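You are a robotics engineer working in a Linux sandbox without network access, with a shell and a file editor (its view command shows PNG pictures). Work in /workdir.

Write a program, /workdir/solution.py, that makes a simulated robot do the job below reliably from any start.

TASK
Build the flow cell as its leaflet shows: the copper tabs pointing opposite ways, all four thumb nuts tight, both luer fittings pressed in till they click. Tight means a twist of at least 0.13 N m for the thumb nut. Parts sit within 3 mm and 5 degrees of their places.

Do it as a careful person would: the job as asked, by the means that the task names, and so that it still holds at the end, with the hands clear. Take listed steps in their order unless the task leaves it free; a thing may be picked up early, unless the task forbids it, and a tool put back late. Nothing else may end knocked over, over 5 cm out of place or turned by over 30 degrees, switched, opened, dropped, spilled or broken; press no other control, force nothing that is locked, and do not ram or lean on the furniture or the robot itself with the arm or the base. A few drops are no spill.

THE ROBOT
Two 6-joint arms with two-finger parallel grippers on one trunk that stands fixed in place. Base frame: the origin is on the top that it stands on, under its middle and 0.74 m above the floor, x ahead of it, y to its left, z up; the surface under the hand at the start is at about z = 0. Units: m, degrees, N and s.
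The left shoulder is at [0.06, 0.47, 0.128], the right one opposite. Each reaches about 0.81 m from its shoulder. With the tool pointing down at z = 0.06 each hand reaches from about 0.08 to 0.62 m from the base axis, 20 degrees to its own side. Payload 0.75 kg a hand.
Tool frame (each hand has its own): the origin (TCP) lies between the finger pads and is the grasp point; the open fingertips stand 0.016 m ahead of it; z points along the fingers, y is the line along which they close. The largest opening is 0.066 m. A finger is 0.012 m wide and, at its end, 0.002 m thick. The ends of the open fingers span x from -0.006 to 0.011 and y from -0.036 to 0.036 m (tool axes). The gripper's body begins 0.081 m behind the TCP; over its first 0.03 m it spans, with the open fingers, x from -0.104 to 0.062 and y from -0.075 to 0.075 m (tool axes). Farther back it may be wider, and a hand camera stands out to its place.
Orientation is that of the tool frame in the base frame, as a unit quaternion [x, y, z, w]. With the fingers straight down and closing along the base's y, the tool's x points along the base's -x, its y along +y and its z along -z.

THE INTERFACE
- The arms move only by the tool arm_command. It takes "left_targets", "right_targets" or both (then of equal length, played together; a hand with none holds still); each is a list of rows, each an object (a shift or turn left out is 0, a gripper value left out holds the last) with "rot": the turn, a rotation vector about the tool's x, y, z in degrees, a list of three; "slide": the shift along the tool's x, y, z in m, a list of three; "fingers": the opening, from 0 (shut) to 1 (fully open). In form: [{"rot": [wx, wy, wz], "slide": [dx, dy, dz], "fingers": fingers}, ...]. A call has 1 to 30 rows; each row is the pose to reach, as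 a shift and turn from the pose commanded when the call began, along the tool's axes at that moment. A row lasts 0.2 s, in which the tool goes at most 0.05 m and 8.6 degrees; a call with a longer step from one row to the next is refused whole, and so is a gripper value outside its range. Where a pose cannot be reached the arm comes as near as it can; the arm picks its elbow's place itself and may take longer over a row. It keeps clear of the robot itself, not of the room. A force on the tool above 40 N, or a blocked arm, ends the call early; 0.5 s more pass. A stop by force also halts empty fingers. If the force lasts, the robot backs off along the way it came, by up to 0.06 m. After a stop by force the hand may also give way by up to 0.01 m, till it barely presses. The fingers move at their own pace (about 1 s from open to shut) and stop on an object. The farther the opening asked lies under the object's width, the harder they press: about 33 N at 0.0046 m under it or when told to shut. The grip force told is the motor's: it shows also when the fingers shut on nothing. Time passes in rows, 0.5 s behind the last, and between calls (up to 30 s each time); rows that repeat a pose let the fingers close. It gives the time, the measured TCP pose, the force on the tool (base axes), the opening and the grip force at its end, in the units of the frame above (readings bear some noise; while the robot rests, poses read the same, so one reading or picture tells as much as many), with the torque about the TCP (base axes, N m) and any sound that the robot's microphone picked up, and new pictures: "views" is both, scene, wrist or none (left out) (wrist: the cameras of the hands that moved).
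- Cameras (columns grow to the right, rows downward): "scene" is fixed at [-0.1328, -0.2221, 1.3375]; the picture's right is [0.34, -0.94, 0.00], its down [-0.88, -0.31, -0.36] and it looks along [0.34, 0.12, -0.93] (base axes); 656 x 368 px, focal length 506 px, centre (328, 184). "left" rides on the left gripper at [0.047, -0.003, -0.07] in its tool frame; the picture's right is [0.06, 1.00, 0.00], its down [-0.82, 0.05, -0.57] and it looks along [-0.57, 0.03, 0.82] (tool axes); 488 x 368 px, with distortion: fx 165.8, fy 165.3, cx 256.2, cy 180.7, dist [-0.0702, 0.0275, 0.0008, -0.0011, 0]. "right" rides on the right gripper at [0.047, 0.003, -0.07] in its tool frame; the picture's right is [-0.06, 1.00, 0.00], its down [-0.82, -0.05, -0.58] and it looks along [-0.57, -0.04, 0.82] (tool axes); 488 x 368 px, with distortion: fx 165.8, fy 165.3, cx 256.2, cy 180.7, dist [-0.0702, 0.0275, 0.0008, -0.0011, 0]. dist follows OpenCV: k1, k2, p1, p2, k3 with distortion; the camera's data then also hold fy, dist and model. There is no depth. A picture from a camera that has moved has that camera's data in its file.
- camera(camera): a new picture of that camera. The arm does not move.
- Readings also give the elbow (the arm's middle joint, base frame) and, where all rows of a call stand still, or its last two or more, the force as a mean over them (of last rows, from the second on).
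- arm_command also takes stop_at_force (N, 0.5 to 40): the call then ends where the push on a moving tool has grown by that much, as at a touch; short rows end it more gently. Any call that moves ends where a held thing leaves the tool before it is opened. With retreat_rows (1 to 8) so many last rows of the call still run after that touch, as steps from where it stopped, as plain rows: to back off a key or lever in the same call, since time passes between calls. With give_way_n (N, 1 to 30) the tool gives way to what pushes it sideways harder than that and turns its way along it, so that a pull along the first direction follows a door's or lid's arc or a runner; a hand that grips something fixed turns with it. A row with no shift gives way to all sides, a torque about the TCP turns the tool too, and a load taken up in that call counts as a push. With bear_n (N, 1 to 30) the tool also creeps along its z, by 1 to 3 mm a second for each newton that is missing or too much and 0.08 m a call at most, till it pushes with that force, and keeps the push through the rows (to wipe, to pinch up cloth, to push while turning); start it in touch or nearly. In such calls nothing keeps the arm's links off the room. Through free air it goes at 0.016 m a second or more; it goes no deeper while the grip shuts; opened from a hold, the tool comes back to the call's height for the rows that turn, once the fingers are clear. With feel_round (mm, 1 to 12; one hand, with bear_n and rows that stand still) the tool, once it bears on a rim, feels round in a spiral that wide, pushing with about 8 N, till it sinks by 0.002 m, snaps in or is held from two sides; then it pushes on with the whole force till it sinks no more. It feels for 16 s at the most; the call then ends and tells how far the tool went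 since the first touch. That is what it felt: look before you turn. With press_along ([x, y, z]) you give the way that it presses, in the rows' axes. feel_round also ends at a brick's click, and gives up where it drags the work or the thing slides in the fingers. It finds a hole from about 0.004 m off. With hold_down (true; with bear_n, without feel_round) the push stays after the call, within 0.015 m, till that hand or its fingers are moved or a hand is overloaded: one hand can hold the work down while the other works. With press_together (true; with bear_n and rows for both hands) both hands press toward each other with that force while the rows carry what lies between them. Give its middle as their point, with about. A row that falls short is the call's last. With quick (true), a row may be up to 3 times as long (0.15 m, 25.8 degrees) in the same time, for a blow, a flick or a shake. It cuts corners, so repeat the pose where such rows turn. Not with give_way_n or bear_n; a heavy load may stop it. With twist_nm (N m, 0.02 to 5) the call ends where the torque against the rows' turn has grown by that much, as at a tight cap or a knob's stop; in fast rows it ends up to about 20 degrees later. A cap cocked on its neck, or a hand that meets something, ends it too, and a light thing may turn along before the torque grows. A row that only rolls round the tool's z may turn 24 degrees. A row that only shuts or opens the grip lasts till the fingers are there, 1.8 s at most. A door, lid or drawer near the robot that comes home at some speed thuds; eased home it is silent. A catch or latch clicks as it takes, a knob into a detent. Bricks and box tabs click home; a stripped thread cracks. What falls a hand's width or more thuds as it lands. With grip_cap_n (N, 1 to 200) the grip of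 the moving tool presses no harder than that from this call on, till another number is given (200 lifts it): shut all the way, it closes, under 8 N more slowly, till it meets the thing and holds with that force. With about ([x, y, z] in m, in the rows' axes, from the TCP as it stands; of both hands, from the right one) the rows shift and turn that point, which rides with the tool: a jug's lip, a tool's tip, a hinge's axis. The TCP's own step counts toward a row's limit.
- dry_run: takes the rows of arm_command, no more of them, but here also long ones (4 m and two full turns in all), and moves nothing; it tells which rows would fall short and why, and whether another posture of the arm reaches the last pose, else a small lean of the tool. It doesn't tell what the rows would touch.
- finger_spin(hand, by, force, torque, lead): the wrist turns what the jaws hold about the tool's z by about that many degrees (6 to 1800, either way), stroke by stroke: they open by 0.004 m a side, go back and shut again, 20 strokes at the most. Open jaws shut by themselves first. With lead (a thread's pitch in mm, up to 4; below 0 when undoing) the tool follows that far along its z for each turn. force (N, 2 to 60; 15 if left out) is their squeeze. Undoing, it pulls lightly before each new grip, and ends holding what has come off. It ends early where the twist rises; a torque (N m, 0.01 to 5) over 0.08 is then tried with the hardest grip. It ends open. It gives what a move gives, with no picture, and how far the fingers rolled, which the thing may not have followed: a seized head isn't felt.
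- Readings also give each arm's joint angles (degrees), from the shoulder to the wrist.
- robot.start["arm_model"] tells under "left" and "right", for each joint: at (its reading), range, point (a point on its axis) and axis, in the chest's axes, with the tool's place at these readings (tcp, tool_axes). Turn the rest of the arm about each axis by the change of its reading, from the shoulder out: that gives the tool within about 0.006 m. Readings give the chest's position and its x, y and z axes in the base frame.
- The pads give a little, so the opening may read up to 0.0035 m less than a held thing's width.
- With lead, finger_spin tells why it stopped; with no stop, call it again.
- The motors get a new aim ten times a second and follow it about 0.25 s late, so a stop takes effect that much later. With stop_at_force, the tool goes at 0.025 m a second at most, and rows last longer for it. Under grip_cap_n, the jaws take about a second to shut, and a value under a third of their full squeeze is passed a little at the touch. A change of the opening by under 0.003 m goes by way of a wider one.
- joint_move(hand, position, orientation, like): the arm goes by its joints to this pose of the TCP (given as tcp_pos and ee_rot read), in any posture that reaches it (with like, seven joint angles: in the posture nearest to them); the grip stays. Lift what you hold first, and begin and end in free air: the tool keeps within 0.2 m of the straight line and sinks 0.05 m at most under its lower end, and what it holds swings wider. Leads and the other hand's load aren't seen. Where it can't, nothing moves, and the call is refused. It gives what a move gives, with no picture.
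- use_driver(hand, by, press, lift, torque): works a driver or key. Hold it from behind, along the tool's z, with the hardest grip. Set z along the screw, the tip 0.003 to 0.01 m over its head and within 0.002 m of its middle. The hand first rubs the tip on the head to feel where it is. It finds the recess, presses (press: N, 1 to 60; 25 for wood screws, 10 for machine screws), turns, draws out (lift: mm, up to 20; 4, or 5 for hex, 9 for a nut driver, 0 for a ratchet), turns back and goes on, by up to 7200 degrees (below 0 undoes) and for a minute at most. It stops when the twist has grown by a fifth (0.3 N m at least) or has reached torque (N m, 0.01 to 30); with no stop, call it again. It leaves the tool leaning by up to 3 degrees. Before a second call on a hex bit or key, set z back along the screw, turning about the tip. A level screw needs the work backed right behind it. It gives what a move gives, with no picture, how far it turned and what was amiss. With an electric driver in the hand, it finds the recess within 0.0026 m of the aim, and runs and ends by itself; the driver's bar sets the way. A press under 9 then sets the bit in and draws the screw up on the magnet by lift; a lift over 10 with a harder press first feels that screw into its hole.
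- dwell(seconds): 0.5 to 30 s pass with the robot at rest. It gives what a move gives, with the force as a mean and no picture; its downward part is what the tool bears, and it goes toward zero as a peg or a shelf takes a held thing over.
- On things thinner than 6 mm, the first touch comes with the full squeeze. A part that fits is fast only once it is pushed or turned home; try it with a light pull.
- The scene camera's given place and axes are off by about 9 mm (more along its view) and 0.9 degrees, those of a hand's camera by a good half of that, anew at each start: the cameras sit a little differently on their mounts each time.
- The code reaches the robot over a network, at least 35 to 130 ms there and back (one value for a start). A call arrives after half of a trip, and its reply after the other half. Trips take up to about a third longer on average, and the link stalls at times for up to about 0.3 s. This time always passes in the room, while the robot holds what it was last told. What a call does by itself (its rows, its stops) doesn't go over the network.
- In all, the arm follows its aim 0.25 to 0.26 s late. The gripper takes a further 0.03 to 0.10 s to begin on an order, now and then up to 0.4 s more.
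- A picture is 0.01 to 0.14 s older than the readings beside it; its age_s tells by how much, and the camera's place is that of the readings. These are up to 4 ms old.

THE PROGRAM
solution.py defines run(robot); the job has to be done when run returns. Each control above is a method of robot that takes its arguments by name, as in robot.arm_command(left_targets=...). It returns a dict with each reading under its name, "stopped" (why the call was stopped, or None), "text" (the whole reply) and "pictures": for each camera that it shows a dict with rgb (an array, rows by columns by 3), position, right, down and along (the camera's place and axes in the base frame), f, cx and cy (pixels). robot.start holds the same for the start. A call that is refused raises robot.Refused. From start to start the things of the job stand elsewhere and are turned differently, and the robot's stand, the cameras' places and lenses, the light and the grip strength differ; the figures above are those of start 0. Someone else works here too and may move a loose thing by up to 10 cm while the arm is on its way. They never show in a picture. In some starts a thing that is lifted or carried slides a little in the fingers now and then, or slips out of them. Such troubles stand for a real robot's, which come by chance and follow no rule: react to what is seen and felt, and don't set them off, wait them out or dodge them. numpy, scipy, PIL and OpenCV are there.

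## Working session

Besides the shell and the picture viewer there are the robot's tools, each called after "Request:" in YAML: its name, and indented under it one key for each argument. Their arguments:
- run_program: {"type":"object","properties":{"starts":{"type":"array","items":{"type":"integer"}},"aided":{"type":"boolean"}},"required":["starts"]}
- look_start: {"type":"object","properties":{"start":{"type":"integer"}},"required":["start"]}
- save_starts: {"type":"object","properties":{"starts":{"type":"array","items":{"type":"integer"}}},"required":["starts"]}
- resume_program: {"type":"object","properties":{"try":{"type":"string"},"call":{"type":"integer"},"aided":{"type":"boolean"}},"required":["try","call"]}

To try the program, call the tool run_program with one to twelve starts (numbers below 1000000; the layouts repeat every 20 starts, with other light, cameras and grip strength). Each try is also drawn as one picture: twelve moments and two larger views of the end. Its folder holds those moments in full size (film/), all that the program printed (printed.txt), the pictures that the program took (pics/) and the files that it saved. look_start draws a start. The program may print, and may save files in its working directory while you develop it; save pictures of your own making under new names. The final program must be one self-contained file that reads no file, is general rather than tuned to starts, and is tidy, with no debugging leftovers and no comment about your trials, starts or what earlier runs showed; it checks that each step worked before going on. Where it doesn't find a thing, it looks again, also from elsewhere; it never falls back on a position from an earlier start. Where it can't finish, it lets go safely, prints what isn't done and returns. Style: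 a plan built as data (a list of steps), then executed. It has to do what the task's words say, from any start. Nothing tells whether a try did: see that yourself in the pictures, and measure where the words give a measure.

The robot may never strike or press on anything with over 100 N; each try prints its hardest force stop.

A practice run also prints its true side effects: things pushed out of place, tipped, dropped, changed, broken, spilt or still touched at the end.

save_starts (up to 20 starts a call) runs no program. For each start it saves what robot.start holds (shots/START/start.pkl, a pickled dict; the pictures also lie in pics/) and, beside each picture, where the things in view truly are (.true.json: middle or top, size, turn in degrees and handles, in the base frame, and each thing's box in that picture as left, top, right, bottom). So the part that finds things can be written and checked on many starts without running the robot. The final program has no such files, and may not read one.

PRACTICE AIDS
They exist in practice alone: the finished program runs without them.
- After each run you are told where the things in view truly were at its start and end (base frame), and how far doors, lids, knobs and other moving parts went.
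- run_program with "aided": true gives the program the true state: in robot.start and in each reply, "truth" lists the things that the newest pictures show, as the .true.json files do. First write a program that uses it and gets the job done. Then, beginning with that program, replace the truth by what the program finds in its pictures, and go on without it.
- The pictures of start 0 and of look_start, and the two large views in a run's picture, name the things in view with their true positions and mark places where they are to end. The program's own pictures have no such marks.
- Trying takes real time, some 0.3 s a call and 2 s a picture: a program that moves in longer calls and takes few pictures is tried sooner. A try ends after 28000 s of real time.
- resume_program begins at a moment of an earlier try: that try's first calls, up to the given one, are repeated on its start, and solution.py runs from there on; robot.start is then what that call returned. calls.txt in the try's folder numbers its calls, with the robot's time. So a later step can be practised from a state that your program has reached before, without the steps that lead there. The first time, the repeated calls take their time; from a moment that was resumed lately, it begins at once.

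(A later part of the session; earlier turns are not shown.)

```bash
cd /workdir; cat src/d_arm.py src/g_plan.py
```

```text
# ---------------------------------------------------------------- arms

LIVE_JOINTS = [0, 1, 3, 4, 5, 6]
UPPER_ARM, FOREARM, HAND, ELBOW_KINK = 0.306, 0.300, 0.200, np.radians(11.3)
LONGEST_REACH, SIDE_ROOM = 0.599, 0.09
FRICTION = np.radians([0.3, 0.55, 0.42, 0.15, 0.1, 0.33])
MISREAD = np.diag(np.radians([0.8, 0.6, 0.8, 2, 2, 3.5]) ** 2)
CARRY_HEIGHT = 0.135
LOOSELY = spread_of((8, 8, 0.7), (0.3, 0.3, 4))
ON_TABLE_OR_MAT = spread_of((8, 8, 2.5), (0.3, 0.3, 6))
NUDGED = spread_of((2, 2, 0.2), (0.1, 0.1, 1))


class Chain:
    """The kinematics of one arm."""

    def __init__(self, model, chest):
        self.rest = np.radians(model["at"])[LIVE_JOINTS]
        self.limits = np.radians(model["range"])[LIVE_JOINTS]
        self.points = np.array(model["point"])[LIVE_JOINTS] + chest
        self.axes = unit(np.array(model["axis"])[LIVE_JOINTS])
        axes = Rotation.from_matrix(np.array(model["tool_axes"]).T).as_matrix()
        self.tool = frame(model["tcp"] + chest, axes)
        self.shoulder = self.points[1]

    def forward(self, joints):
        """The tool's pose and its Jacobian."""
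        pose, axes, points = np.eye(4), [], []
        for axis, point, angle in zip(self.axes, self.points, joints - self.rest):
            axes.append(pose[:3, :3] @ axis)
            points.append(apply(pose, point))
            turn = cv2.Rodrigues(axis * angle)[0]
            pose = pose @ frame(point - turn @ point, turn)
        pose = pose @ self.tool
        return pose, np.vstack([np.cross(axes, pose[:3, 3] - points).T, np.transpose(axes)])

    def solve(self, pose, joints=None):
        """The joint angles for a pose, starting from the given ones."""
        joints = self.guess(pose) if joints is None else joints
        for _ in range(15):
            here, jacobian = self.forward(joints)
            turn = Rotation.from_matrix(pose[:3, :3] @ here[:3, :3].T).as_rotvec()
            miss = np.r_[pose[:3, 3] - here[:3, 3], turn]
            if np.abs(miss).max() < 1e-5:
                break
            step = np.linalg.solve(jacobian.T @ jacobian + 1e-6 * np.eye(6), jacobian.T @ miss)
            joints = joints + step / max(1.0, np.abs(step).max() / 0.4)
        return joints

    def wrist(self, pose):
        """From the shoulder to the wrist."""
        return pose[:3, 3] - HAND * pose[:3, 2] - self.shoulder

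    def bearing(self, pose):
        x, y, _ = self.wrist(pose)
        return np.degrees(np.arctan2(y, x))

    def guess(self, pose):
        wrist = self.wrist(pose)
        span = np.clip(np.linalg.norm(wrist), 0.1, LONGEST_REACH)
        spread = np.arccos(span / (UPPER_ARM + FOREARM))
        slope = np.arctan2(np.hypot(*wrist[:2]), wrist[2])
        sense, bearing = self.axes[0, 2], self.bearing(pose)
        return np.array([sense * np.radians(bearing), slope - spread - ELBOW_KINK,
                         2 * spread + ELBOW_KINK, 0, np.pi - slope - spread,
                         sense * np.radians(wrap(bearing - heading(pose)))])

    def overhang(self, pose):
        """How far the wrist or the upper arm stands out to the robot's side, where a wall may be."""
        wrist = self.wrist(pose)[:2] * np.sign(self.shoulder[1])
        return max(wrist[1] + 0.03, UPPER_ARM * np.sin(self.guess(pose)[1]) * unit(wrist)[1])

    def within_reach(self, pose, side_room=SIDE_ROOM):
        """The pose, shifted along the table to where the arm can work."""
        while self.overhang(pose) > side_room:
            pose = frame((0, -2 * MM * np.sign(self.shoulder[1]), 0)) @ pose
        wrist = self.wrist(pose)
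        farthest = np.sqrt(max(LONGEST_REACH ** 2 - wrist[2] ** 2, 0.04))
        radius = np.hypot(*wrist[:2])
        shift = (np.clip(radius, 0.14, farthest) - radius) * unit(wrist[:2])
        return frame((*shift, 0)) @ pose

    def strain(self, pose):
        """Zero for a comfortable pose, one and more at the ends of reach or of a joint's range."""
        stretch = (np.linalg.norm(self.wrist(pose)) - 0.55) / (LONGEST_REACH - 0.55)
        if stretch >= 1:
            return stretch
        joints = self.solve(pose)
        room = np.minimum(joints - self.limits[:, 0], self.limits[:, 1] - joints).min()
        return max(0.0, stretch, (25 - np.degrees(room)) / 15, (30 - np.degrees(joints[4])) / 15,
                   (0.19 - np.hypot(*self.wrist(pose)[:2])) / 0.05, (self.overhang(pose) - 0.06) / 0.06)


class Arm:
    """One arm and its camera.

    The motors read the joints wrongly by steady offsets and the camera sits off its stated
    place. Both errors are learnt from what the camera sees (a Kalman filter), so that all
    poses given to and taken from this class are true ones.
    """

    def __init__(self, robot, side):
        self.robot, self.side = robot, side
        start = robot.start
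        self.chain = Chain(start["arm_model"][side], np.array(start["chest position"]))
        self.offsets, self.sag, self.sense = np.zeros(6), np.zeros(6), np.zeros(6)
        self.sounds, self.idle = "", 0.0
        self.take(start)
        self.aim = self.read
        self.mount = inverse(self.read) @ View(start["pictures"][side]).pose
        self.doubt = np.zeros((18, 18))
        self.doubt[:6, :6] = MISREAD
        self.doubt[6:12, 6:12] = spread_of(5, 0.4)
        self.seen_from = self.joints
        self.load = self.hold = None

    # ---- state

    def take(self, reply):
        side = self.side
        turn = Rotation.from_quat(reply[side + "_ee_rot"]).as_matrix()
        self.read = frame(reply[side + "_tcp_pos"], turn)
        self.joints = self.chain.solve(self.read, np.radians(reply[side + "_joint angles"])[LIVE_JOINTS])
        self.opening, self.push = reply[side + "_grip_width"], reply[side + "_wrist_force"][2]
        self.torque = -np.dot(reply[side + "_torque"], turn[:, 2])
        self.sounds += reply.get("heard") or ""
        self.reply = reply

    @property
    def pose(self):
        return self.chain.forward(self.joints + self.offsets)[0]

    def upright(self, place, rolled=0.0):
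        """The pose that points straight down at a place, with the wrist rolled by so much."""
        return pointing_down(place, self.chain.bearing(pointing_down(place)) - rolled)

    def joints_for(self, pose, near=None):
        near = self.joints if near is None else near
        return self.chain.solve(pose, near + self.offsets) - self.offsets

    def aim_for(self, joints, sense):
        """The command under which joints that move the given ways get to these angles."""
        return self.chain.forward(joints + self.sag + sense * FRICTION)[0]

    # ---- motion

    def send(self, aims, opening=None, **options):
        """Plays commanded poses, a row each; tells whether they ran to their end."""
        self.sense = np.zeros(6)
        for first in range(0, len(aims), 20):
            rows = []
            for aim in aims[first:first + 20]:
                step = untwist(inverse(self.aim) @ aim)
                rows.append({"slide": step[:3].tolist(), "rot": np.degrees(step[3:]).tolist()})
                if opening is not None:
                    rows[-1]["fingers"] = float(np.clip(opening / FULL_OPENING, 0, 1))
            self.take(self.robot.arm_command(**{self.side + "_targets": rows}, **options))
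            self.aim = self.read if self.reply["stopped"] else aim
            if not self.reply["stopped"] and f"(row {len(rows)}:" in self.reply["text"]:
                self.aim = self.aim_for(self.joints, 0)
            if self.load and self.opening < width_of(self.load.kind) - 6 * MM:
                part, self.load = self.load, None
                log("   DROP", part.kind, "from", xyz(part.pose), "at", xyz(self.pose), self.reply.get("heard"), self.reply["stopped"])  #dev
                raise Dropped(f"the {part.kind} slipped out of the fingers")
            if self.reply["stopped"]:
                return False
        return True

    def follow(self, poses, opening=None, free=True, **options):
        """Goes through true poses, leading each joint by its friction."""
        path, side_room = [self.joints], max(SIDE_ROOM, self.chain.overhang(self.pose) + 3 * MM)
        for pose in poses:
            path.append(self.joints_for(self.chain.within_reach(pose, side_room), path[-1]))
        sense, aims = self.sense, [self.aim]
        for before, joints in zip(path, path[1:]):
            moving = np.abs(path[-1] - path[0]) + np.abs(joints - before) > np.radians(0.15)
            sense = np.where(moving & (joints != before), np.sign(joints - before), sense)
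            aims += in_rows(aims[-1], self.aim_for(joints, sense))
        done = self.send(aims[1:] + aims[-1:], opening, **options)
        if done:
            self.sense = sense
            if free:
                gain = 0.5 * (np.abs(path[-1] - path[max(len(path) - 4, 0)]) > np.radians(1))
                self.sag = np.clip(self.sag + gain * (path[-1] - self.joints), -0.03, 0.03)
        return done

    def glide(self, goal, step=0.02, **options):
        """A straight move."""
        here = self.pose
        way = untwist(inverse(here) @ goal)
        count = int(max(np.linalg.norm(way[:3]) / step, np.linalg.norm(way[3:]) / 0.12)) + 1
        shares = np.arange(1, count + 1) / count
        return self.follow([between(here, goal, share) for share in shares], **options)

    def bend_elbow(self):
        """Draws the hand in by the joints, since a straight elbow may fold the wrong way along a line."""
        goal = frame((*-0.05 * unit(self.chain.wrist(self.read)[:2]), 0)) @ self.read
        like = np.insert(np.degrees(self.chain.solve(goal)), 2, 0)
        self.take(self.robot.joint_move(hand=self.side, position=goal[:3, 3].tolist(), like=like.tolist(),
                                        orientation=Rotation.from_matrix(goal[:3, :3]).as_quat().tolist()))
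        self.aim, self.sense = self.read if self.reply["stopped"] else goal, np.zeros(6)

    def travel(self, goal, opening=None):
        """Goes up to carrying height, across and down, turning the way the wrist allows."""
        if self.joints[2] < ELBOW_KINK + np.radians(7):
            self.bend_elbow()
        chain, here = self.chain, self.pose
        goal = chain.within_reach(goal)
        height = max(CARRY_HEIGHT, min(here[2, 3], goal[2, 3]))
        first, last = (raised(end, max(height - end[2, 3], 0)) for end in (here, goal))
        yaws = [chain.bearing(end) + wrap(heading(end) - chain.bearing(end)) for end in (first, last)]
        leans = [level((0, 0, 0), -yaw) @ frame(rotation=end[:3, :3])
                 for yaw, end in zip(yaws, (first, last))]
        turn = abs(yaws[1] - yaws[0]) + abs(lean(first) - lean(last))
        count = int(max(np.linalg.norm(last[:3, 3] - first[:3, 3]) / 0.035, turn / 7)) + 1
        poses = climb(here, first)
        for share in np.arange(1, count + 1) / count:
            place = first[:3, 3] + share * (last[:3, 3] - first[:3, 3])
            poses.append(level(place, yaws[0] + share * (yaws[1] - yaws[0])) @ between(*leans, share))
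        poses += poses[-1:] + climb(last, goal)
        return self.follow(poses, opening)

    def run_up(self, goal, beyond=0.0):
        """Draws back upward and eases down to a pose, so that all joints slide as they arrive.

        With beyond, it then goes on straight down by so much.
        """
        joints = self.joints_for(goal)
        rise = self.joints_for(raised(goal, 0.01), joints) - joints
        side = np.where(np.abs(rise) > np.radians(0.25), np.sign(rise), -self.sense + (self.sense == 0))
        back = rise + side * np.maximum(np.radians(0.6) - np.abs(rise), 0)
        path = [joints + share * back for share in (0.85, 0.7, 0.55, 0.4, 0.27, 0.15, 0.06, 0)]
        path += [joints - rise * depth / 0.01 for depth in np.linspace(0, beyond, int(beyond / 0.0015) + 2)[1:]]
        aims = [self.aim]
        for step, sense in [(joints + back, side)] * 2 + [(step, -side) for step in path]:
            aims += in_rows(aims[-1], self.aim_for(step, sense))
        done = self.send(aims[1:])
        self.sense = -side * done
        return joints

    def settle(self, goal, tolerance=0.7 * MM, tries=5):
        """Comes to rest at a pose, trying over again till it is close enough.

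        The joints stick, so they cannot creep there; but a run-up ends much the same each time.
        """
        for attempt in range(tries):
            joints = self.run_up(goal)
            if self.reply["stopped"]:
                return False
            self.idle, miss = self.push, self.pose[:3, 3] - goal[:3, 3]
            gain = 0.9 if np.linalg.norm(miss) > 2.5 * MM else max(0.7 / (1 + attempt / 2), 0.35)
            self.sag = np.clip(self.sag + gain * (joints - self.joints), -0.03, 0.03)
            log("   settle", attempt, miss * 1000, round(wrap(heading(self.pose) - heading(goal)), 1))  #dev
            if np.hypot(*miss[:2]) < tolerance and abs(miss[2]) < 2 * MM:
                return True
        return False

    def sink(self, height, push):
        """Goes on down to a height, or till the tool bears harder by push than when it settled."""
        left = self.pose[2, 3] - height + 6 * MM
        while self.push < self.idle + push and left > 0 and self.pose[2, 3] > height + 1.5 * MM:
            way, sense = min(self.pose[2, 3] - height, 4 * MM), self.sense
            if not self.send([raised(self.aim, -way * share) for share in (0.33, 0.66, 1, 1)]):
                return
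            self.sense, left = sense, left - way

    def fingers(self, opening):
        sense = self.sense
        self.send([self.aim], opening)
        self.sense = sense

    @property
    def rolled(self):
        """The last joint's angle in degrees, counted round the tool's z."""
        return np.degrees(self.joints[5]) * np.sign(self.chain.axes[5] @ self.chain.tool[:3, 2])

    def roll(self, by, step=23, **options):
        """Turns the tool round its z."""
        count = int(np.ceil(abs(by) / step))
        return self.send([self.aim @ level((0, 0, 0), by * (i + 1) / count) for i in range(count)], **options)

    def wring(self):
        """Turns the tool on a little, and tells the torque that it takes."""
        self.roll(6, 2)
        return self.torque

    # ---- sight

    def look(self):
        """A picture from the hand, with the fingers and the load marked as being in the way."""
        view = View(self.robot.camera(camera=self.side)["pictures"][self.side])
        view.pose = self.pose @ self.mount
        for outline in finger_outlines(self.opening):
            view.block_out(apply(inverse(self.mount), outline))
        if self.load:
            self.study_load(view)
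        self.drift()
        return view

    def study_load(self, view):
        """Measures how the load sits in the fingers, and marks it as being in the way."""
        shape, pose = self.load.outline, inverse(self.mount) @ self.hold
        if self.load.kind in PLATES:
            fit = view.fit(pose, shape, spread_of(1, 3))
        else:
            fit = view.fit(pose, shape, spread_of(0.25, 0.3), (2, 1.5, 1.5))
        if fit.support < 0.75:
            wide = view.grope(pose, shape, spread_of((3, 1, 3), (2, 6, 1)))
            log("   grope", round(fit.support, 2), round(wide.support, 2))  #dev
            fit = wide if wide.support > fit.support + 0.1 else fit
        log("   load", round(fit.support, 2), round(fit.shown, 2), show(inverse(self.hold) @ self.mount @ fit.pose))  #dev
        if fit.support > 0.55:
            self.hold = self.mount @ fit.pose
        view.cover(self.pose @ self.hold, self.load.boxes())

    def find_mount(self, views):
        """Learns where the camera sits from the fingers in its pictures: (view, opening) pairs."""
        line = np.arange(-21, 21.1, 1.5) * MM
        shifts = np.stack(np.meshgrid(line, line, line), -1).reshape(-1, 3)
        scores = sum(view.silhouette(inverse(self.mount), finger_edges(opening)[::2], shifts)
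                     for view, opening in views)
        for _ in range(8):
            shift = shifts[scores.argmax()]
            scores[np.linalg.norm(shifts - shift, axis=1) < 3 * MM] = -np.inf
            tool, spread, support = inverse(self.mount @ frame(shift)), spread_of(3, 0.3), 1.0
            for view, opening in views:
                fit = view.fit(tool, lambda eye: finger_edges(opening), spread)
                tool, spread = fit.pose, np.linalg.inv(np.linalg.inv(spread) + fit.information)
                support = min(support, fit.support)
            log("   mount", _, round(support, 2))  #dev
            if support > 0.75:
                self.mount = inverse(tool)
                self.doubt[6:12, 6:12] = spread_of(0.4, 0.3)
                return True
        return False

    def expect(self, spread):
        """Begins to watch another part, whose pose is known with the covariance spread."""
        self.doubt[12:, :] = self.doubt[:, 12:] = 0
        self.doubt[12:, 12:] = spread

    def waver(self):
        """Trusts what was learnt less, as the watched part didn't show where it should."""
        self.doubt[:6, :6] += MISREAD / 2
        self.doubt[12:, 12:] += 4 * NUDGED

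    def sensitivity(self, pose):
        """How a part's pose before the camera changes with each quantity that is learnt."""
        tool, jacobian = self.chain.forward(self.joints + self.offsets)
        camera = tool @ self.mount
        axes = np.c_[jacobian[3:], np.zeros((3, 3)), camera[:3, :3]]
        shifts = np.c_[jacobian[:3], camera[:3, :3], np.zeros((3, 3))]
        pivots = np.array([tool[:3, 3]] * 6 + [camera[:3, 3]] * 6)
        shifts = shifts + np.cross(axes.T, pose[:3, 3] - pivots).T
        back = pose[:3, :3].T
        return np.c_[-np.vstack([back @ shifts, back @ axes]), np.eye(6)]

    def drift(self):
        """Lets the offsets grow less certain with the way that the joints have gone."""
        way = np.abs(self.joints - self.seen_from)
        way = np.minimum(way + 0.2 * way.sum(), 1.0)
        self.doubt[:6, :6] += np.diag((np.radians(0.02) + 0.003 * way) ** 2)
        self.seen_from = self.joints

    def behold(self, view, part, pose, least=0.7):
        """Searches a picture for the watched part round a pose; tells whether it shows plainly.

        The less of it is in sight, the better that has to fit.
        """
        slope = self.sensitivity(pose)
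        fit = view.grope(inverse(view.pose) @ pose, part.edges, slope @ self.doubt @ slope.T)
        if fit.support < max(least, 1.2 - 0.8 * fit.shown):
            log("   NOT SEEN", part.kind, round(fit.support, 2), round(fit.shown, 2))  #dev
            return False
        self.learn(view, part, pose, fit)
        if part.kind == "copper" and view.tab_is_opposite(fit.pose):
            part.pose = part.pose @ level((0, 0, 0), 180)
            self.expect(LOOSELY)
            log("   TAB FLIPPED")  #dev
        return True

    def glimpse(self, view, part):
        """Learns what it can from the little that may show of a part, which may have been nudged.

        Tells whether the picture leaves it credible that the part is there.
        """
        slope = self.sensitivity(part.pose)
        for _ in range(2):
            fit = view.grope(inverse(view.pose) @ part.pose, part.edges, slope @ self.doubt @ slope.T, 700)
            if fit.support > 0.75 or fit.shown < 0.1:
                break
            self.doubt[12:, 12:] += NUDGED
        if fit.support > 0.65:
            self.learn(view, part, part.pose, fit)
        if fit.support <= 0.65: log("   NOT SEEN glimpse", part.kind, round(fit.support, 2), round(fit.shown, 2))  #dev
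        return fit.support > 0.55 or fit.shown < 0.1

    def learn(self, view, part, pose, fit):
        """Updates the calibration and the watched part's pose from a fit that began at pose."""
        slope = self.sensitivity(pose)
        spread = slope @ self.doubt @ slope.T
        gain = self.doubt @ slope.T @ np.linalg.inv(spread)
        change = gain @ untwist(inverse(pose) @ view.pose @ fit.pose)
        left = np.linalg.inv(np.linalg.inv(spread) + fit.information)
        self.doubt = self.doubt - gain @ (spread - left) @ gain.T
        self.offsets = self.offsets + change[:6]
        log("   learn", part.kind, round(fit.support, 2), round(fit.shown, 2), "innov", show(inverse(pose) @ view.pose @ fit.pose), "offs", np.degrees(self.offsets), "sd", np.sqrt(np.diag(left))[:3] * 1e3)  #dev
        self.mount = self.mount @ twist(change[6:12])
        view.pose = self.pose @ self.mount
        part.pose = view.pose @ fit.pose
        log("      ->", xyz(part.pose))  #dev


def in_rows(start, goal):
    """Splits a commanded step into rows that are short enough."""
    way = untwist(inverse(start) @ goal)
    count = int(max(np.linalg.norm(way[:3]) / 0.047, np.degrees(np.linalg.norm(way[3:])) / 8.2)) + 1
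    return [between(start, goal, (i + 1) / count) for i in range(count)]


def climb(start, goal):
    count = int(np.ceil(abs(goal[2, 3] - start[2, 3]) / 0.025))
    return [between(start, goal, (i + 1) / count) for i in range(count)]



# ---------------------------------------------------------------- the plan

def layers(*kinds):
    return [(action, kind) for kind in kinds for action in ("stack", "bed_down")]


PLAN = [
    ("calibrate", "right"),
    ("calibrate", "left"),
    ("locate", "cell"),
    *layers("copper", "graphite", "gasket", "frame", "membrane", "frame"),
    ("inlay", "felt"),
    ("tuck_in", "felt"),
    *layers("gasket", "graphite", "copper", "end plate"),
    *[(action, rod) for rod in range(len(RODS)) for action in ("put_on", "run_down")],
    *[("tighten", rod) for _ in range(2) for rod in range(len(RODS))],
    *[("press_in", "luer") for _ in PORTS],
]
ATTEMPTS = 6


def carry_out(builder, steps):
    """Does the steps in turn, trying again where one goes wrong; returns those not done."""
    done, failures = 0, [0] * len(steps)
    done, steps = resume_steps(builder, steps)  #dev
    while done < len(steps) and failures[done] < ATTEMPTS:
        action, what = steps[done]
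        try:
            if failures[done] % 3 == 2:
                builder.put_back()
            log("STEP", action, what, "attempt", failures[done], "call", builder.robot.n)  #dev
            getattr(builder, action)(what)
            done += 1
            save(builder, done)  #dev
        except (Trouble, builder.robot.Refused) as trouble:
            print(f"{action} {what}: {trouble}")
            failures[done] += 1
            done -= isinstance(trouble, Missing)
            log("TROUBLE", action, what, trouble); trouble_hook(builder, done)  #dev
    return steps[done:]


def run(robot):
    robot = Recorder(robot)  #dev
    builder = Builder(robot)
    left = carry_out(builder, PLAN)
    try:
        builder.put_back()
    except Dropped as trouble:
        print(trouble)
    builder.take_turn(None)
    print("Not done: " + ", ".join(f"{action} {what}" for action, what in left) if left
          else "The flow cell is built.")
    end_hook(builder)  #dev
```

```bash
cd /workdir; sed -n 1,380p src/f_skills.py
```

```text
# ---------------------------------------------------------------- skills

PAD = 3.5 * MM
BITE = {"felt": 3 * MM, "end plate": 10 * MM, "nut": 10 * MM, "luer": 18 * MM, "lying luer": 9.2 * MM,
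        "leaning nut": 13 * MM, "lying nut": 13 * MM, "upturned nut": 12.5 * MM}
LOWEST_TILT, TIP = 38, 74
ASKEW = spread_of((1.5, 1.5, 3), (4, 4, 1.5))
TUMBLED = spread_of((4, 4, 5), (7, 7, 5))
STACKED = spread_of((1, 1, 0.5), (0.3, 0.3, 1))
TRUNK = [solid((0.05, 0.05), 0, 0.06), solid((0.035, 0.035), 0, 0.3)]
WORK_AREA = (0.31, -0.1), (0.33, 0.62)
LOOKOUTS = ((0.27, 40), (0.25, 80), (0.42, 55), (0.42, 15), (0.25, -5))
SNUG, TIGHT, TIGHT_ENOUGH = 0.1, 0.2, 0.18
STROKE = 270
TOUCH = 5


def bite(kind):
    """How far below a part's top the fingertips reach."""
    return BITE.get(kind, 9 * MM)


def grip_on(kind, turn, tilt):
    """A tool pose in a part's frame that holds the part between the fingertips."""
    tips = HEIGHT[kind] - bite(kind)
    off_axis = 0 if kind == "nut" else PAD
    back = 3.5 * MM * (kind == "lying luer")
    grip = level((0, 0, 0), turn) @ pointing_down((-back, 0, tips + 3 * MM), 0, tilt)
    grip = grip @ frame((-off_axis, 0, 3 * MM - FINGERTIP))
    return raised(grip, tips - lowest(grip)) if kind == "felt" else grip


def lowest(tool):
    """The height of the fingertips' lowest corner."""
    return apply(tool, [(PAD + x, 0, FINGERTIP) for x in (-4 * MM, 4 * MM)])[:, 2].min()


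def opening_for(kind):
    return min(width_of(kind) + 12 * MM, FULL_OPENING)


def rest_alike(a, b):
    if a.kind in ROUND:
        return b.kind in ROUND
    return a.kind == b.kind and abs(wrap(heading(a.pose) - heading(b.pose), symmetry_of(a.kind))) < 30


def awkwardness(arm, pose):
    """How unfit a tool pose is for an arm, together with the pose above it."""
    turned = abs(wrap(heading(pose) - arm.chain.bearing(pose)))
    above = at_height(pose, max(pose[2, 3] + 0.03, 0.115))
    return max(arm.chain.strain(pose), arm.chain.strain(above)) ** 2 + turned / 600


@dataclass
class Choice:
    """Which arm takes which part, by which grip, to which seat: on the cell, or on the table if toppled."""
    cost: float
    arm: Arm
    part: Part
    grip: np.ndarray
    seat: np.ndarray


class Builder:
    """Knows where the parts lie and carries out the steps."""

    def __init__(self, robot):
        self.robot = robot
        self.arms = [Arm(robot, side) for side in ("right", "left")]
        self.cell = self.choice = self.home = None
        self.loose, self.missed, self.taken = [], [], []
        self.dips = self.doubts = 0

    # ---- getting about

    def outlook(self, arm, radius, inward):
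        """A pose high over the table, so far from the shoulder and so many degrees inward."""
        yaw = -inward * np.sign(arm.chain.shoulder[1])
        return level((*arm.chain.shoulder[:2], 0.25), yaw) @ pointing_down((radius, 0, 0))

    def park(self, arm):
        goal = self.outlook(arm, 0.25, 10)
        if apart(arm.pose, goal) > 0.03 or arm.pose[2, 3] < 0.2:
            arm.travel(goal)

    def take_turn(self, arm):
        for other in self.arms:
            if other is not arm:
                self.park(other)

    # ---- searching

    def surveys(self):
        """Pictures of the table from one place after another, each with the area that it shows."""
        def overview():
            return View(self.robot.camera(camera="scene")["pictures"]["scene"]), *WORK_AREA

        self.take_turn(None)
        yield overview()
        for arm in self.arms:
            self.take_turn(arm)
            for radius, inward in LOOKOUTS:
                arm.travel(self.outlook(arm, radius, inward), FULL_OPENING)
                if radius < 0.3:
                    yield overview()
                yield arm.look(), self.outlook(arm, radius + 0.08, inward)[:2, 3], 0.22

    def search(self, kind):
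        """The loose parts of a kind. If none is known, it looks till one shows plainly."""
        doubtful, surveys = [], self.surveys()
        while not any(name_of(part.kind) == kind for part in self.loose):
            view, middle, span = next(surveys, (None,) * 3)
            if view is None and not doubtful:
                self.missed = []
                raise Trouble(f"no {kind} is to be seen")
            if view is None:
                self.loose.append(max(doubtful, key=lambda part: part.score))
                break
            view.cover(self.cell.pose, self.cell.boxes(), 0.01)
            for part in view.recognise(kind, middle, span, 3 * MM):
                part.score -= 0.15 * sum(name_of(other.kind) == kind and apart(part.pose, other.pose) < 0.04
                                         for other in self.missed)
                if part.score > PLAIN - 0.1: log("   candidate", kind, round(part.score, 2), xyz(part.pose))  #dev
                if part.score > PLAIN - 0.1:
                    (self.loose if part.score > PLAIN else doubtful).append(part)
        return [part for part in self.loose if name_of(part.kind) == kind]

    def spot(self, arm, part):
        """Looks for a loose part where it is thought to be, where glare is forgiven, and round about."""
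        view = arm.look()
        view.cover(self.cell.pose, self.cell.boxes())
        found = [other for other in view.recognise(name_of(part.kind), part.pose[:2, 3], 0.15, 2.5 * MM)
                 if other.score > PLAIN or (part.kind != "felt" and apart(other.pose, part.pose) < 0.04)]
        found.sort(key=lambda other: 2 * apart(other.pose, part.pose) - other.score)
        log("   spot", part.kind, xyz(part.pose), [(round(float(p.score), 2), xyz(p.pose)[[0, 1, 3]].round().tolist()) for p in found])  #dev
        for other in found:
            for spread in (LOOSELY, TUMBLED) if other.kind in FLAT else (ON_TABLE_OR_MAT,):
                arm.expect(spread)
                seen = arm.behold(view, other, other.pose, 0.8 if other.kind in FLAT else 0.85)
                if seen or (other.kind not in FLAT and other.score > PLAIN - 0.15):
                    part.kind, part.pose = other.kind, other.pose
                    return part.kind in FLAT or self.examine(arm, part)
        return False

    def examine(self, arm, part):
        """Finds out from near by how a nut or luer rests, from more sides while there is doubt.

        Tells whether there is one at all.
        """
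        here, scores = arm.pose, 0
        side = np.sign(wrap(arm.chain.bearing(here) - heading(here)))
        for looks, turn in enumerate((0, 45, -30), 1):
            place = (*part.pose[:2, 3], HEIGHT[part.kind] + 0.044)
            arm.glide(pointing_down(place, heading(here) + side * turn, tilt_of(here)), opening=opening_for(part.kind))
            view = arm.look()
            stances = view.stances(part)
            scores = scores + np.array([other.score + 0.05 * (other.kind in ROUND) for other in stances])
            best = stances[scores.argmax()]
            rival = max(score for other, score in zip(stances, scores) if not rest_alike(other, best))
            log("   stance", view.tag[0], best.kind, xyz(best.pose), round(scores.max() / looks, 2), round(scores.max() - rival, 2))  #dev
            if scores.max() - rival > 0.15:
                break
        part.kind = view.way_up(inverse(view.pose) @ best.pose) if best.kind in STANDING_NUTS else best.kind
        part.pose = level((*best.pose[:2, 3], 0), heading(best.pose) * (best.kind not in ROUND))
        arm.expect(ON_TABLE_OR_MAT)
        return scores.max() / looks > 0.6

    def vantages(self, arm, view, tool):
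        """Poses near the given one, first those from which the cell shows best past fingers and load."""
        cell, options = self.cell, []
        rim = apply(cell.pose, np.vstack([rectangle(SLAB + 12 * MM, SLAB_TOP),
                                          rectangle(PLATE + 8 * MM, cell.top())])[:, :3])
        for turn in (0, 40, -40, 80, -80):
            for x in (-0.12, -0.06, -0.03, 0, 0.03, 0.06, 0.1):
                for y in (0, 0.06, -0.06, 0.1, -0.1, 0.14, -0.14):
                    stand = level((*cell.pose[:2, 3], 0.16), heading(tool) + turn)
                    pose = stand @ pointing_down((x, y, 0), 0, tilt_of(tool))
                    shown = view.shows(apply(inverse(pose @ arm.mount), rim)[None]).mean()
                    options.append((1.5 * np.hypot(x, y) + abs(turn) / 600 - shown, pose))
        taken = []
        for _, pose in sorted(options, key=lambda option: option[0]):
            if all(apart(pose, other) > 0.07 for other in taken):
                if arm.chain.strain(pose) < 0.9 and not self.crowding(pose):
                    taken.append(pose)
                    yield pose

    def sight_cell(self, arm, view):
        """Measures the cell where it is thought to be, or else round about."""
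        cell = self.cell
        arm.expect(LOOSELY)
        ground = level((*cell.pose[:2, 3], 0), heading(cell.pose))
        if arm.behold(view, cell, ground, 0.75):
            return True
        for _, pose in view.match(cell, ground, 0.16, 2 * MM, 3):
            turn = wrap(heading(pose) - heading(ground), 180)
            if arm.behold(view, cell, level(pose[:3, 3], heading(ground) + turn), 0.8):
                return True
        return False

    def find_cell(self, arm, tool):
        """Gets a plain sight of the cell with the tool held much as given; tells whether it did."""
        view = arm.look()
        near = apart(arm.pose, self.cell.pose) < 0.1 and arm.pose[2, 3] > CARRY_HEIGHT - 0.01
        if near and not arm.load and self.sight_cell(arm, view):
            return True
        for pose in islice(self.vantages(arm, view, tool), 4):
            arm.travel(pose)
            if self.sight_cell(arm, arm.look()):
                return True
        return False

    def come_over(self, arm, tool):
        """Measures the cell anew and brings the tool to a pose in its frame, high over it."""
        if not self.find_cell(arm, self.cell.pose @ tool):
            raise Trouble("the base isn't where it was")
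        arm.travel(self.cell.pose @ tool)
        self.watch(arm, self.cell)

    def watch(self, arm, target):
        """Measures the cell, or the topmost plate past the rods and what is on them."""
        view = arm.look()
        if target is not self.cell:
            view.cover(self.cell.pose, self.cell.rods() + self.cell.fittings())
        return arm.glimpse(view, target)

    def top_plate(self, arm):
        """Turns the arm's attention from the cell to its topmost plate."""
        plate = self.cell.plates()[-1]
        arm.expect(STACKED)
        return Part(plate.kind, self.cell.pose @ plate.pose)

    # ---- choosing

    def crowding(self, tool):
        """Zero if the hand's body is well clear of the trunk and the cell, one if it touches."""
        points = apply(tool, hand_points())
        tower, half = solid(PLATE, 0, ROD_TOP + 0.01)
        return ramp(min(gap(points, *box) for box in [*TRUNK, (self.cell.pose @ tower, half)]), 0.02, 0)

    def cost(self, arm, tool):
        return awkwardness(arm, tool) + 2 * self.crowding(tool)

    def venture(self, arm, tool):
        """Like cost, for a hand that leans low: it had better keep over ground where parts have lain."""
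        points = apply(tool, hand_points())
        known = np.array([part.pose[:2, 3] for part in (self.cell, *self.taken, *self.loose)])
        ways = np.linalg.norm(points[points[:, 2] < 0.08, None, :2] - known, axis=2).min(1)
        return self.cost(arm, tool) + 2 * ramp(ways.max(initial=0), 0.08, 0.14)

    def rightings(self, arm, part):
        """Ways to take a toppled nut and set it down nearer to upright, where a nut has stood.

        The hand can tip it by little less than a right angle. If the nut lies askew for that, it is only moved.
        """
        kind, left = part.kind, max(TOPPLED[part.kind] - TIP, 0)
        clearings = [other for other in self.taken if other.kind == "nut"] or [part]
        places = [level(other.pose[:3, 3], yaw) for other in clearings for yaw in range(0, 360, 30)]
        steep, tip = grip_on(kind, 0, LOWEST_TILT), tipped(kind, left) @ inverse(tipped(kind))
        again = np.array([self.venture(arm, place @ steep) for place in places])
        giving = np.array([self.venture(arm, place @ tip @ steep) for place in places]) + again * (left > 30)
        for turn in range(0, 360, 30 if kind in ROUND else 360):
            turned = level((0, 0, 0), turn)
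            yield Choice(self.venture(arm, part.pose @ turned @ steep) + giving.min(), arm, part,
                         turned @ steep, places[giving.argmin()] @ tip @ inverse(turned))
        for turn in range(0, 360, 90 if kind in ROUND else 180):
            for grip in (grip_on(kind, turn, tilt) for tilt in (0, 15, 30)):
                cost, index = min((again[i] + self.venture(arm, places[i] @ grip), i) for i in again.argsort()[:4])
                yield Choice(self.venture(arm, part.pose @ grip) + cost + giving.min() + 0.5, arm, part, grip, places[index])

    def choose(self, part, place, ways, yaws):
        """The best way to bring a part to a place on the cell.

        The tool may arrive turned by any of the ways, and the part by any of the yaws. A lying
        luer arrives with the hand leaning far over, which only has room between the nuts.
        """
        if part.kind in TOPPLED and name_of(part.kind) == "nut":
            return min((way for arm in self.arms for way in self.rightings(arm, part)), key=lambda way: way.cost)
        options, tilts, upright = [], (0, 10, 20, 28, 35), np.eye(4)
        turns = range(0, 360, 30 if part.kind in ROUND else 180)
        if part.kind == "lying luer":
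            tilts, upright = (LOWEST_TILT,), inverse(tipped(part.kind))
            ways = [side * (90 + np.sign(place[0]) * off) for side in (1, -1) for off in (16, 21)]

        for tilt in tilts:
            grips = {turn: grip_on(part.kind, turn, tilt) for turn in turns}
            for arm in self.arms:
                taking = {turn: self.cost(arm, part.pose @ grips[turn]) for turn in turns}
                giving = {way: self.cost(arm, self.cell.pose @ level(place, way) @ upright @ grips[0]) for way in ways}
                options += [Choice(taking[turn] + giving[way] + tilt / 50 - 4 * part.score, arm, part, grips[turn],
                                   level(place, way - turn * (part.kind != "lying luer")))
                            for turn in turns for way in ways if not yaws or (way - turn) % 360 in yaws]
        return min(options, key=lambda option: option.cost)

    def next_port(self):
        """A free port. The one that suits a hand leaning over is kept for last, in case a luer lies."""
        cell, lying = self.cell, Part("lying luer", self.cell.pose)
        taken = [part.pose[:2, 3].tolist() for part in cell.fitted if part.kind == "luer"]
        return max(((*port, cell.top()) for port in PORTS.tolist() if port not in taken),
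                   key=lambda place: self.choose(lying, place, (), ()).cost)

    # ---- handling

    def fetch(self, kind, place, ways=(0, 180), yaws=()):
        """Brings a part over its place on the cell, and returns the arm and the part's seat."""
        if not any(arm.load for arm in self.arms):
            self.take_up(kind, place, ways, yaws)
        arm, seat = self.choice.arm, self.choice.seat
        self.come_over(arm, at_height(seat, ROD_TOP + 0.025) @ inverse(arm.hold))
        return arm, seat

    def take_up(self, kind, place, ways, yaws):
        """Finds a part and picks it up; a toppled nut is set upright first."""
        for _ in range(6):
            self.choice = choice = self.approach(kind, place, ways, yaws)
            arm, part = choice.arm, choice.part
            (self.right_luer if part.kind == "lying luer" else self.pick)(arm, part, choice.grip)
            self.home = arm.load.pose
            self.taken.append(Part(part.kind, part.pose))
            if arm.load.kind == kind:
                return
            self.home = choice.seat
            self.put_back()
        raise Trouble(f"the {kind} won't stand upright")

    def approach(self, kind, place, ways, yaws):
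        """Goes over a part of a kind with the arm that suits it, and returns how to take it."""
        spotted = None
        for _ in range(8):
            choice = min((self.choose(part, place, ways, yaws) for part in self.search(kind)),
                         key=lambda choice: choice.cost)
            arm, part = choice.arm, choice.part
            log("CHOICE", kind, arm.side, round(choice.cost + 4 * part.score, 2), "tilt", round(180 - lean(choice.grip)), xyz(part.pose), "call", self.robot.n)  #dev
            if spotted == (arm, part):
                return choice
            self.take_turn(arm)
            for back in (0.02, 0.09):
                tool = part.pose @ choice.grip
                tilt = 10 if part.kind in TOPPLED else tilt_of(tool)
                stand = level((*tool[:2, 3], CARRY_HEIGHT + 0.005), heading(tool))
                arm.travel(stand @ pointing_down((-back - 0.1 * np.tan(np.radians(tilt)), 0, 0), 0, tilt), FULL_OPENING)
                if self.spot(arm, part):
                    spotted, part.score = (arm, part), 1.5
                    break
            else:
                self.loose.remove(part)
                self.missed.append(part)
        raise Trouble(f"no {kind} stays in sight")

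    def pick(self, arm, part, grip):
        self.hover(arm, part, grip)
        self.lift(arm, part, grip)

    def right_luer(self, arm, part, grip):
        """Takes a lying luer, and counts the end toward the camera as its top."""
        forward = level((0, 0, 0), heading(grip))
        self.pick(arm, part, grip)
        part.pose = part.pose @ forward
        arm.load, arm.hold = Part("luer", part.pose @ tipped(part.kind)), arm.hold @ forward @ tipped(part.kind)

    def turn_round(self, arm, part):
        """Lays a luer back that was taken by the wrong end, and turns it round on the table."""
        self.put_back()
        self.loose.pop()
        arm.travel(at_height(part.pose @ grip_on(part.kind, 0, 0), CARRY_HEIGHT))
        arm.expect(LOOSELY)
        self.pick(arm, part, grip_on(part.kind, 0, 0))
        bearing = arm.chain.bearing(arm.pose)
        self.home = level(part.pose[:3, 3], bearing + np.copysign(155, wrap(heading(arm.pose) - bearing)))
        self.put_back()

    def hover(self, arm, part, grip):
        """Looks at a part from ever nearer, and ends with open fingers just over it."""
        clear = HEIGHT[part.kind] - lowest(grip) + 8 * MM
        above = raised(part.pose @ grip, clear + 0.02)
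        if abs(wrap(heading(above) - heading(arm.pose))) > 20 or apart(above, arm.pose) > 0.05:
            arm.travel(at_height(above, max(CARRY_HEIGHT - 0.03, above[2, 3])))
        arm.glide(above, opening=opening_for(part.kind))
        least = 0.7 if part.kind in FLAT else 0.6
```

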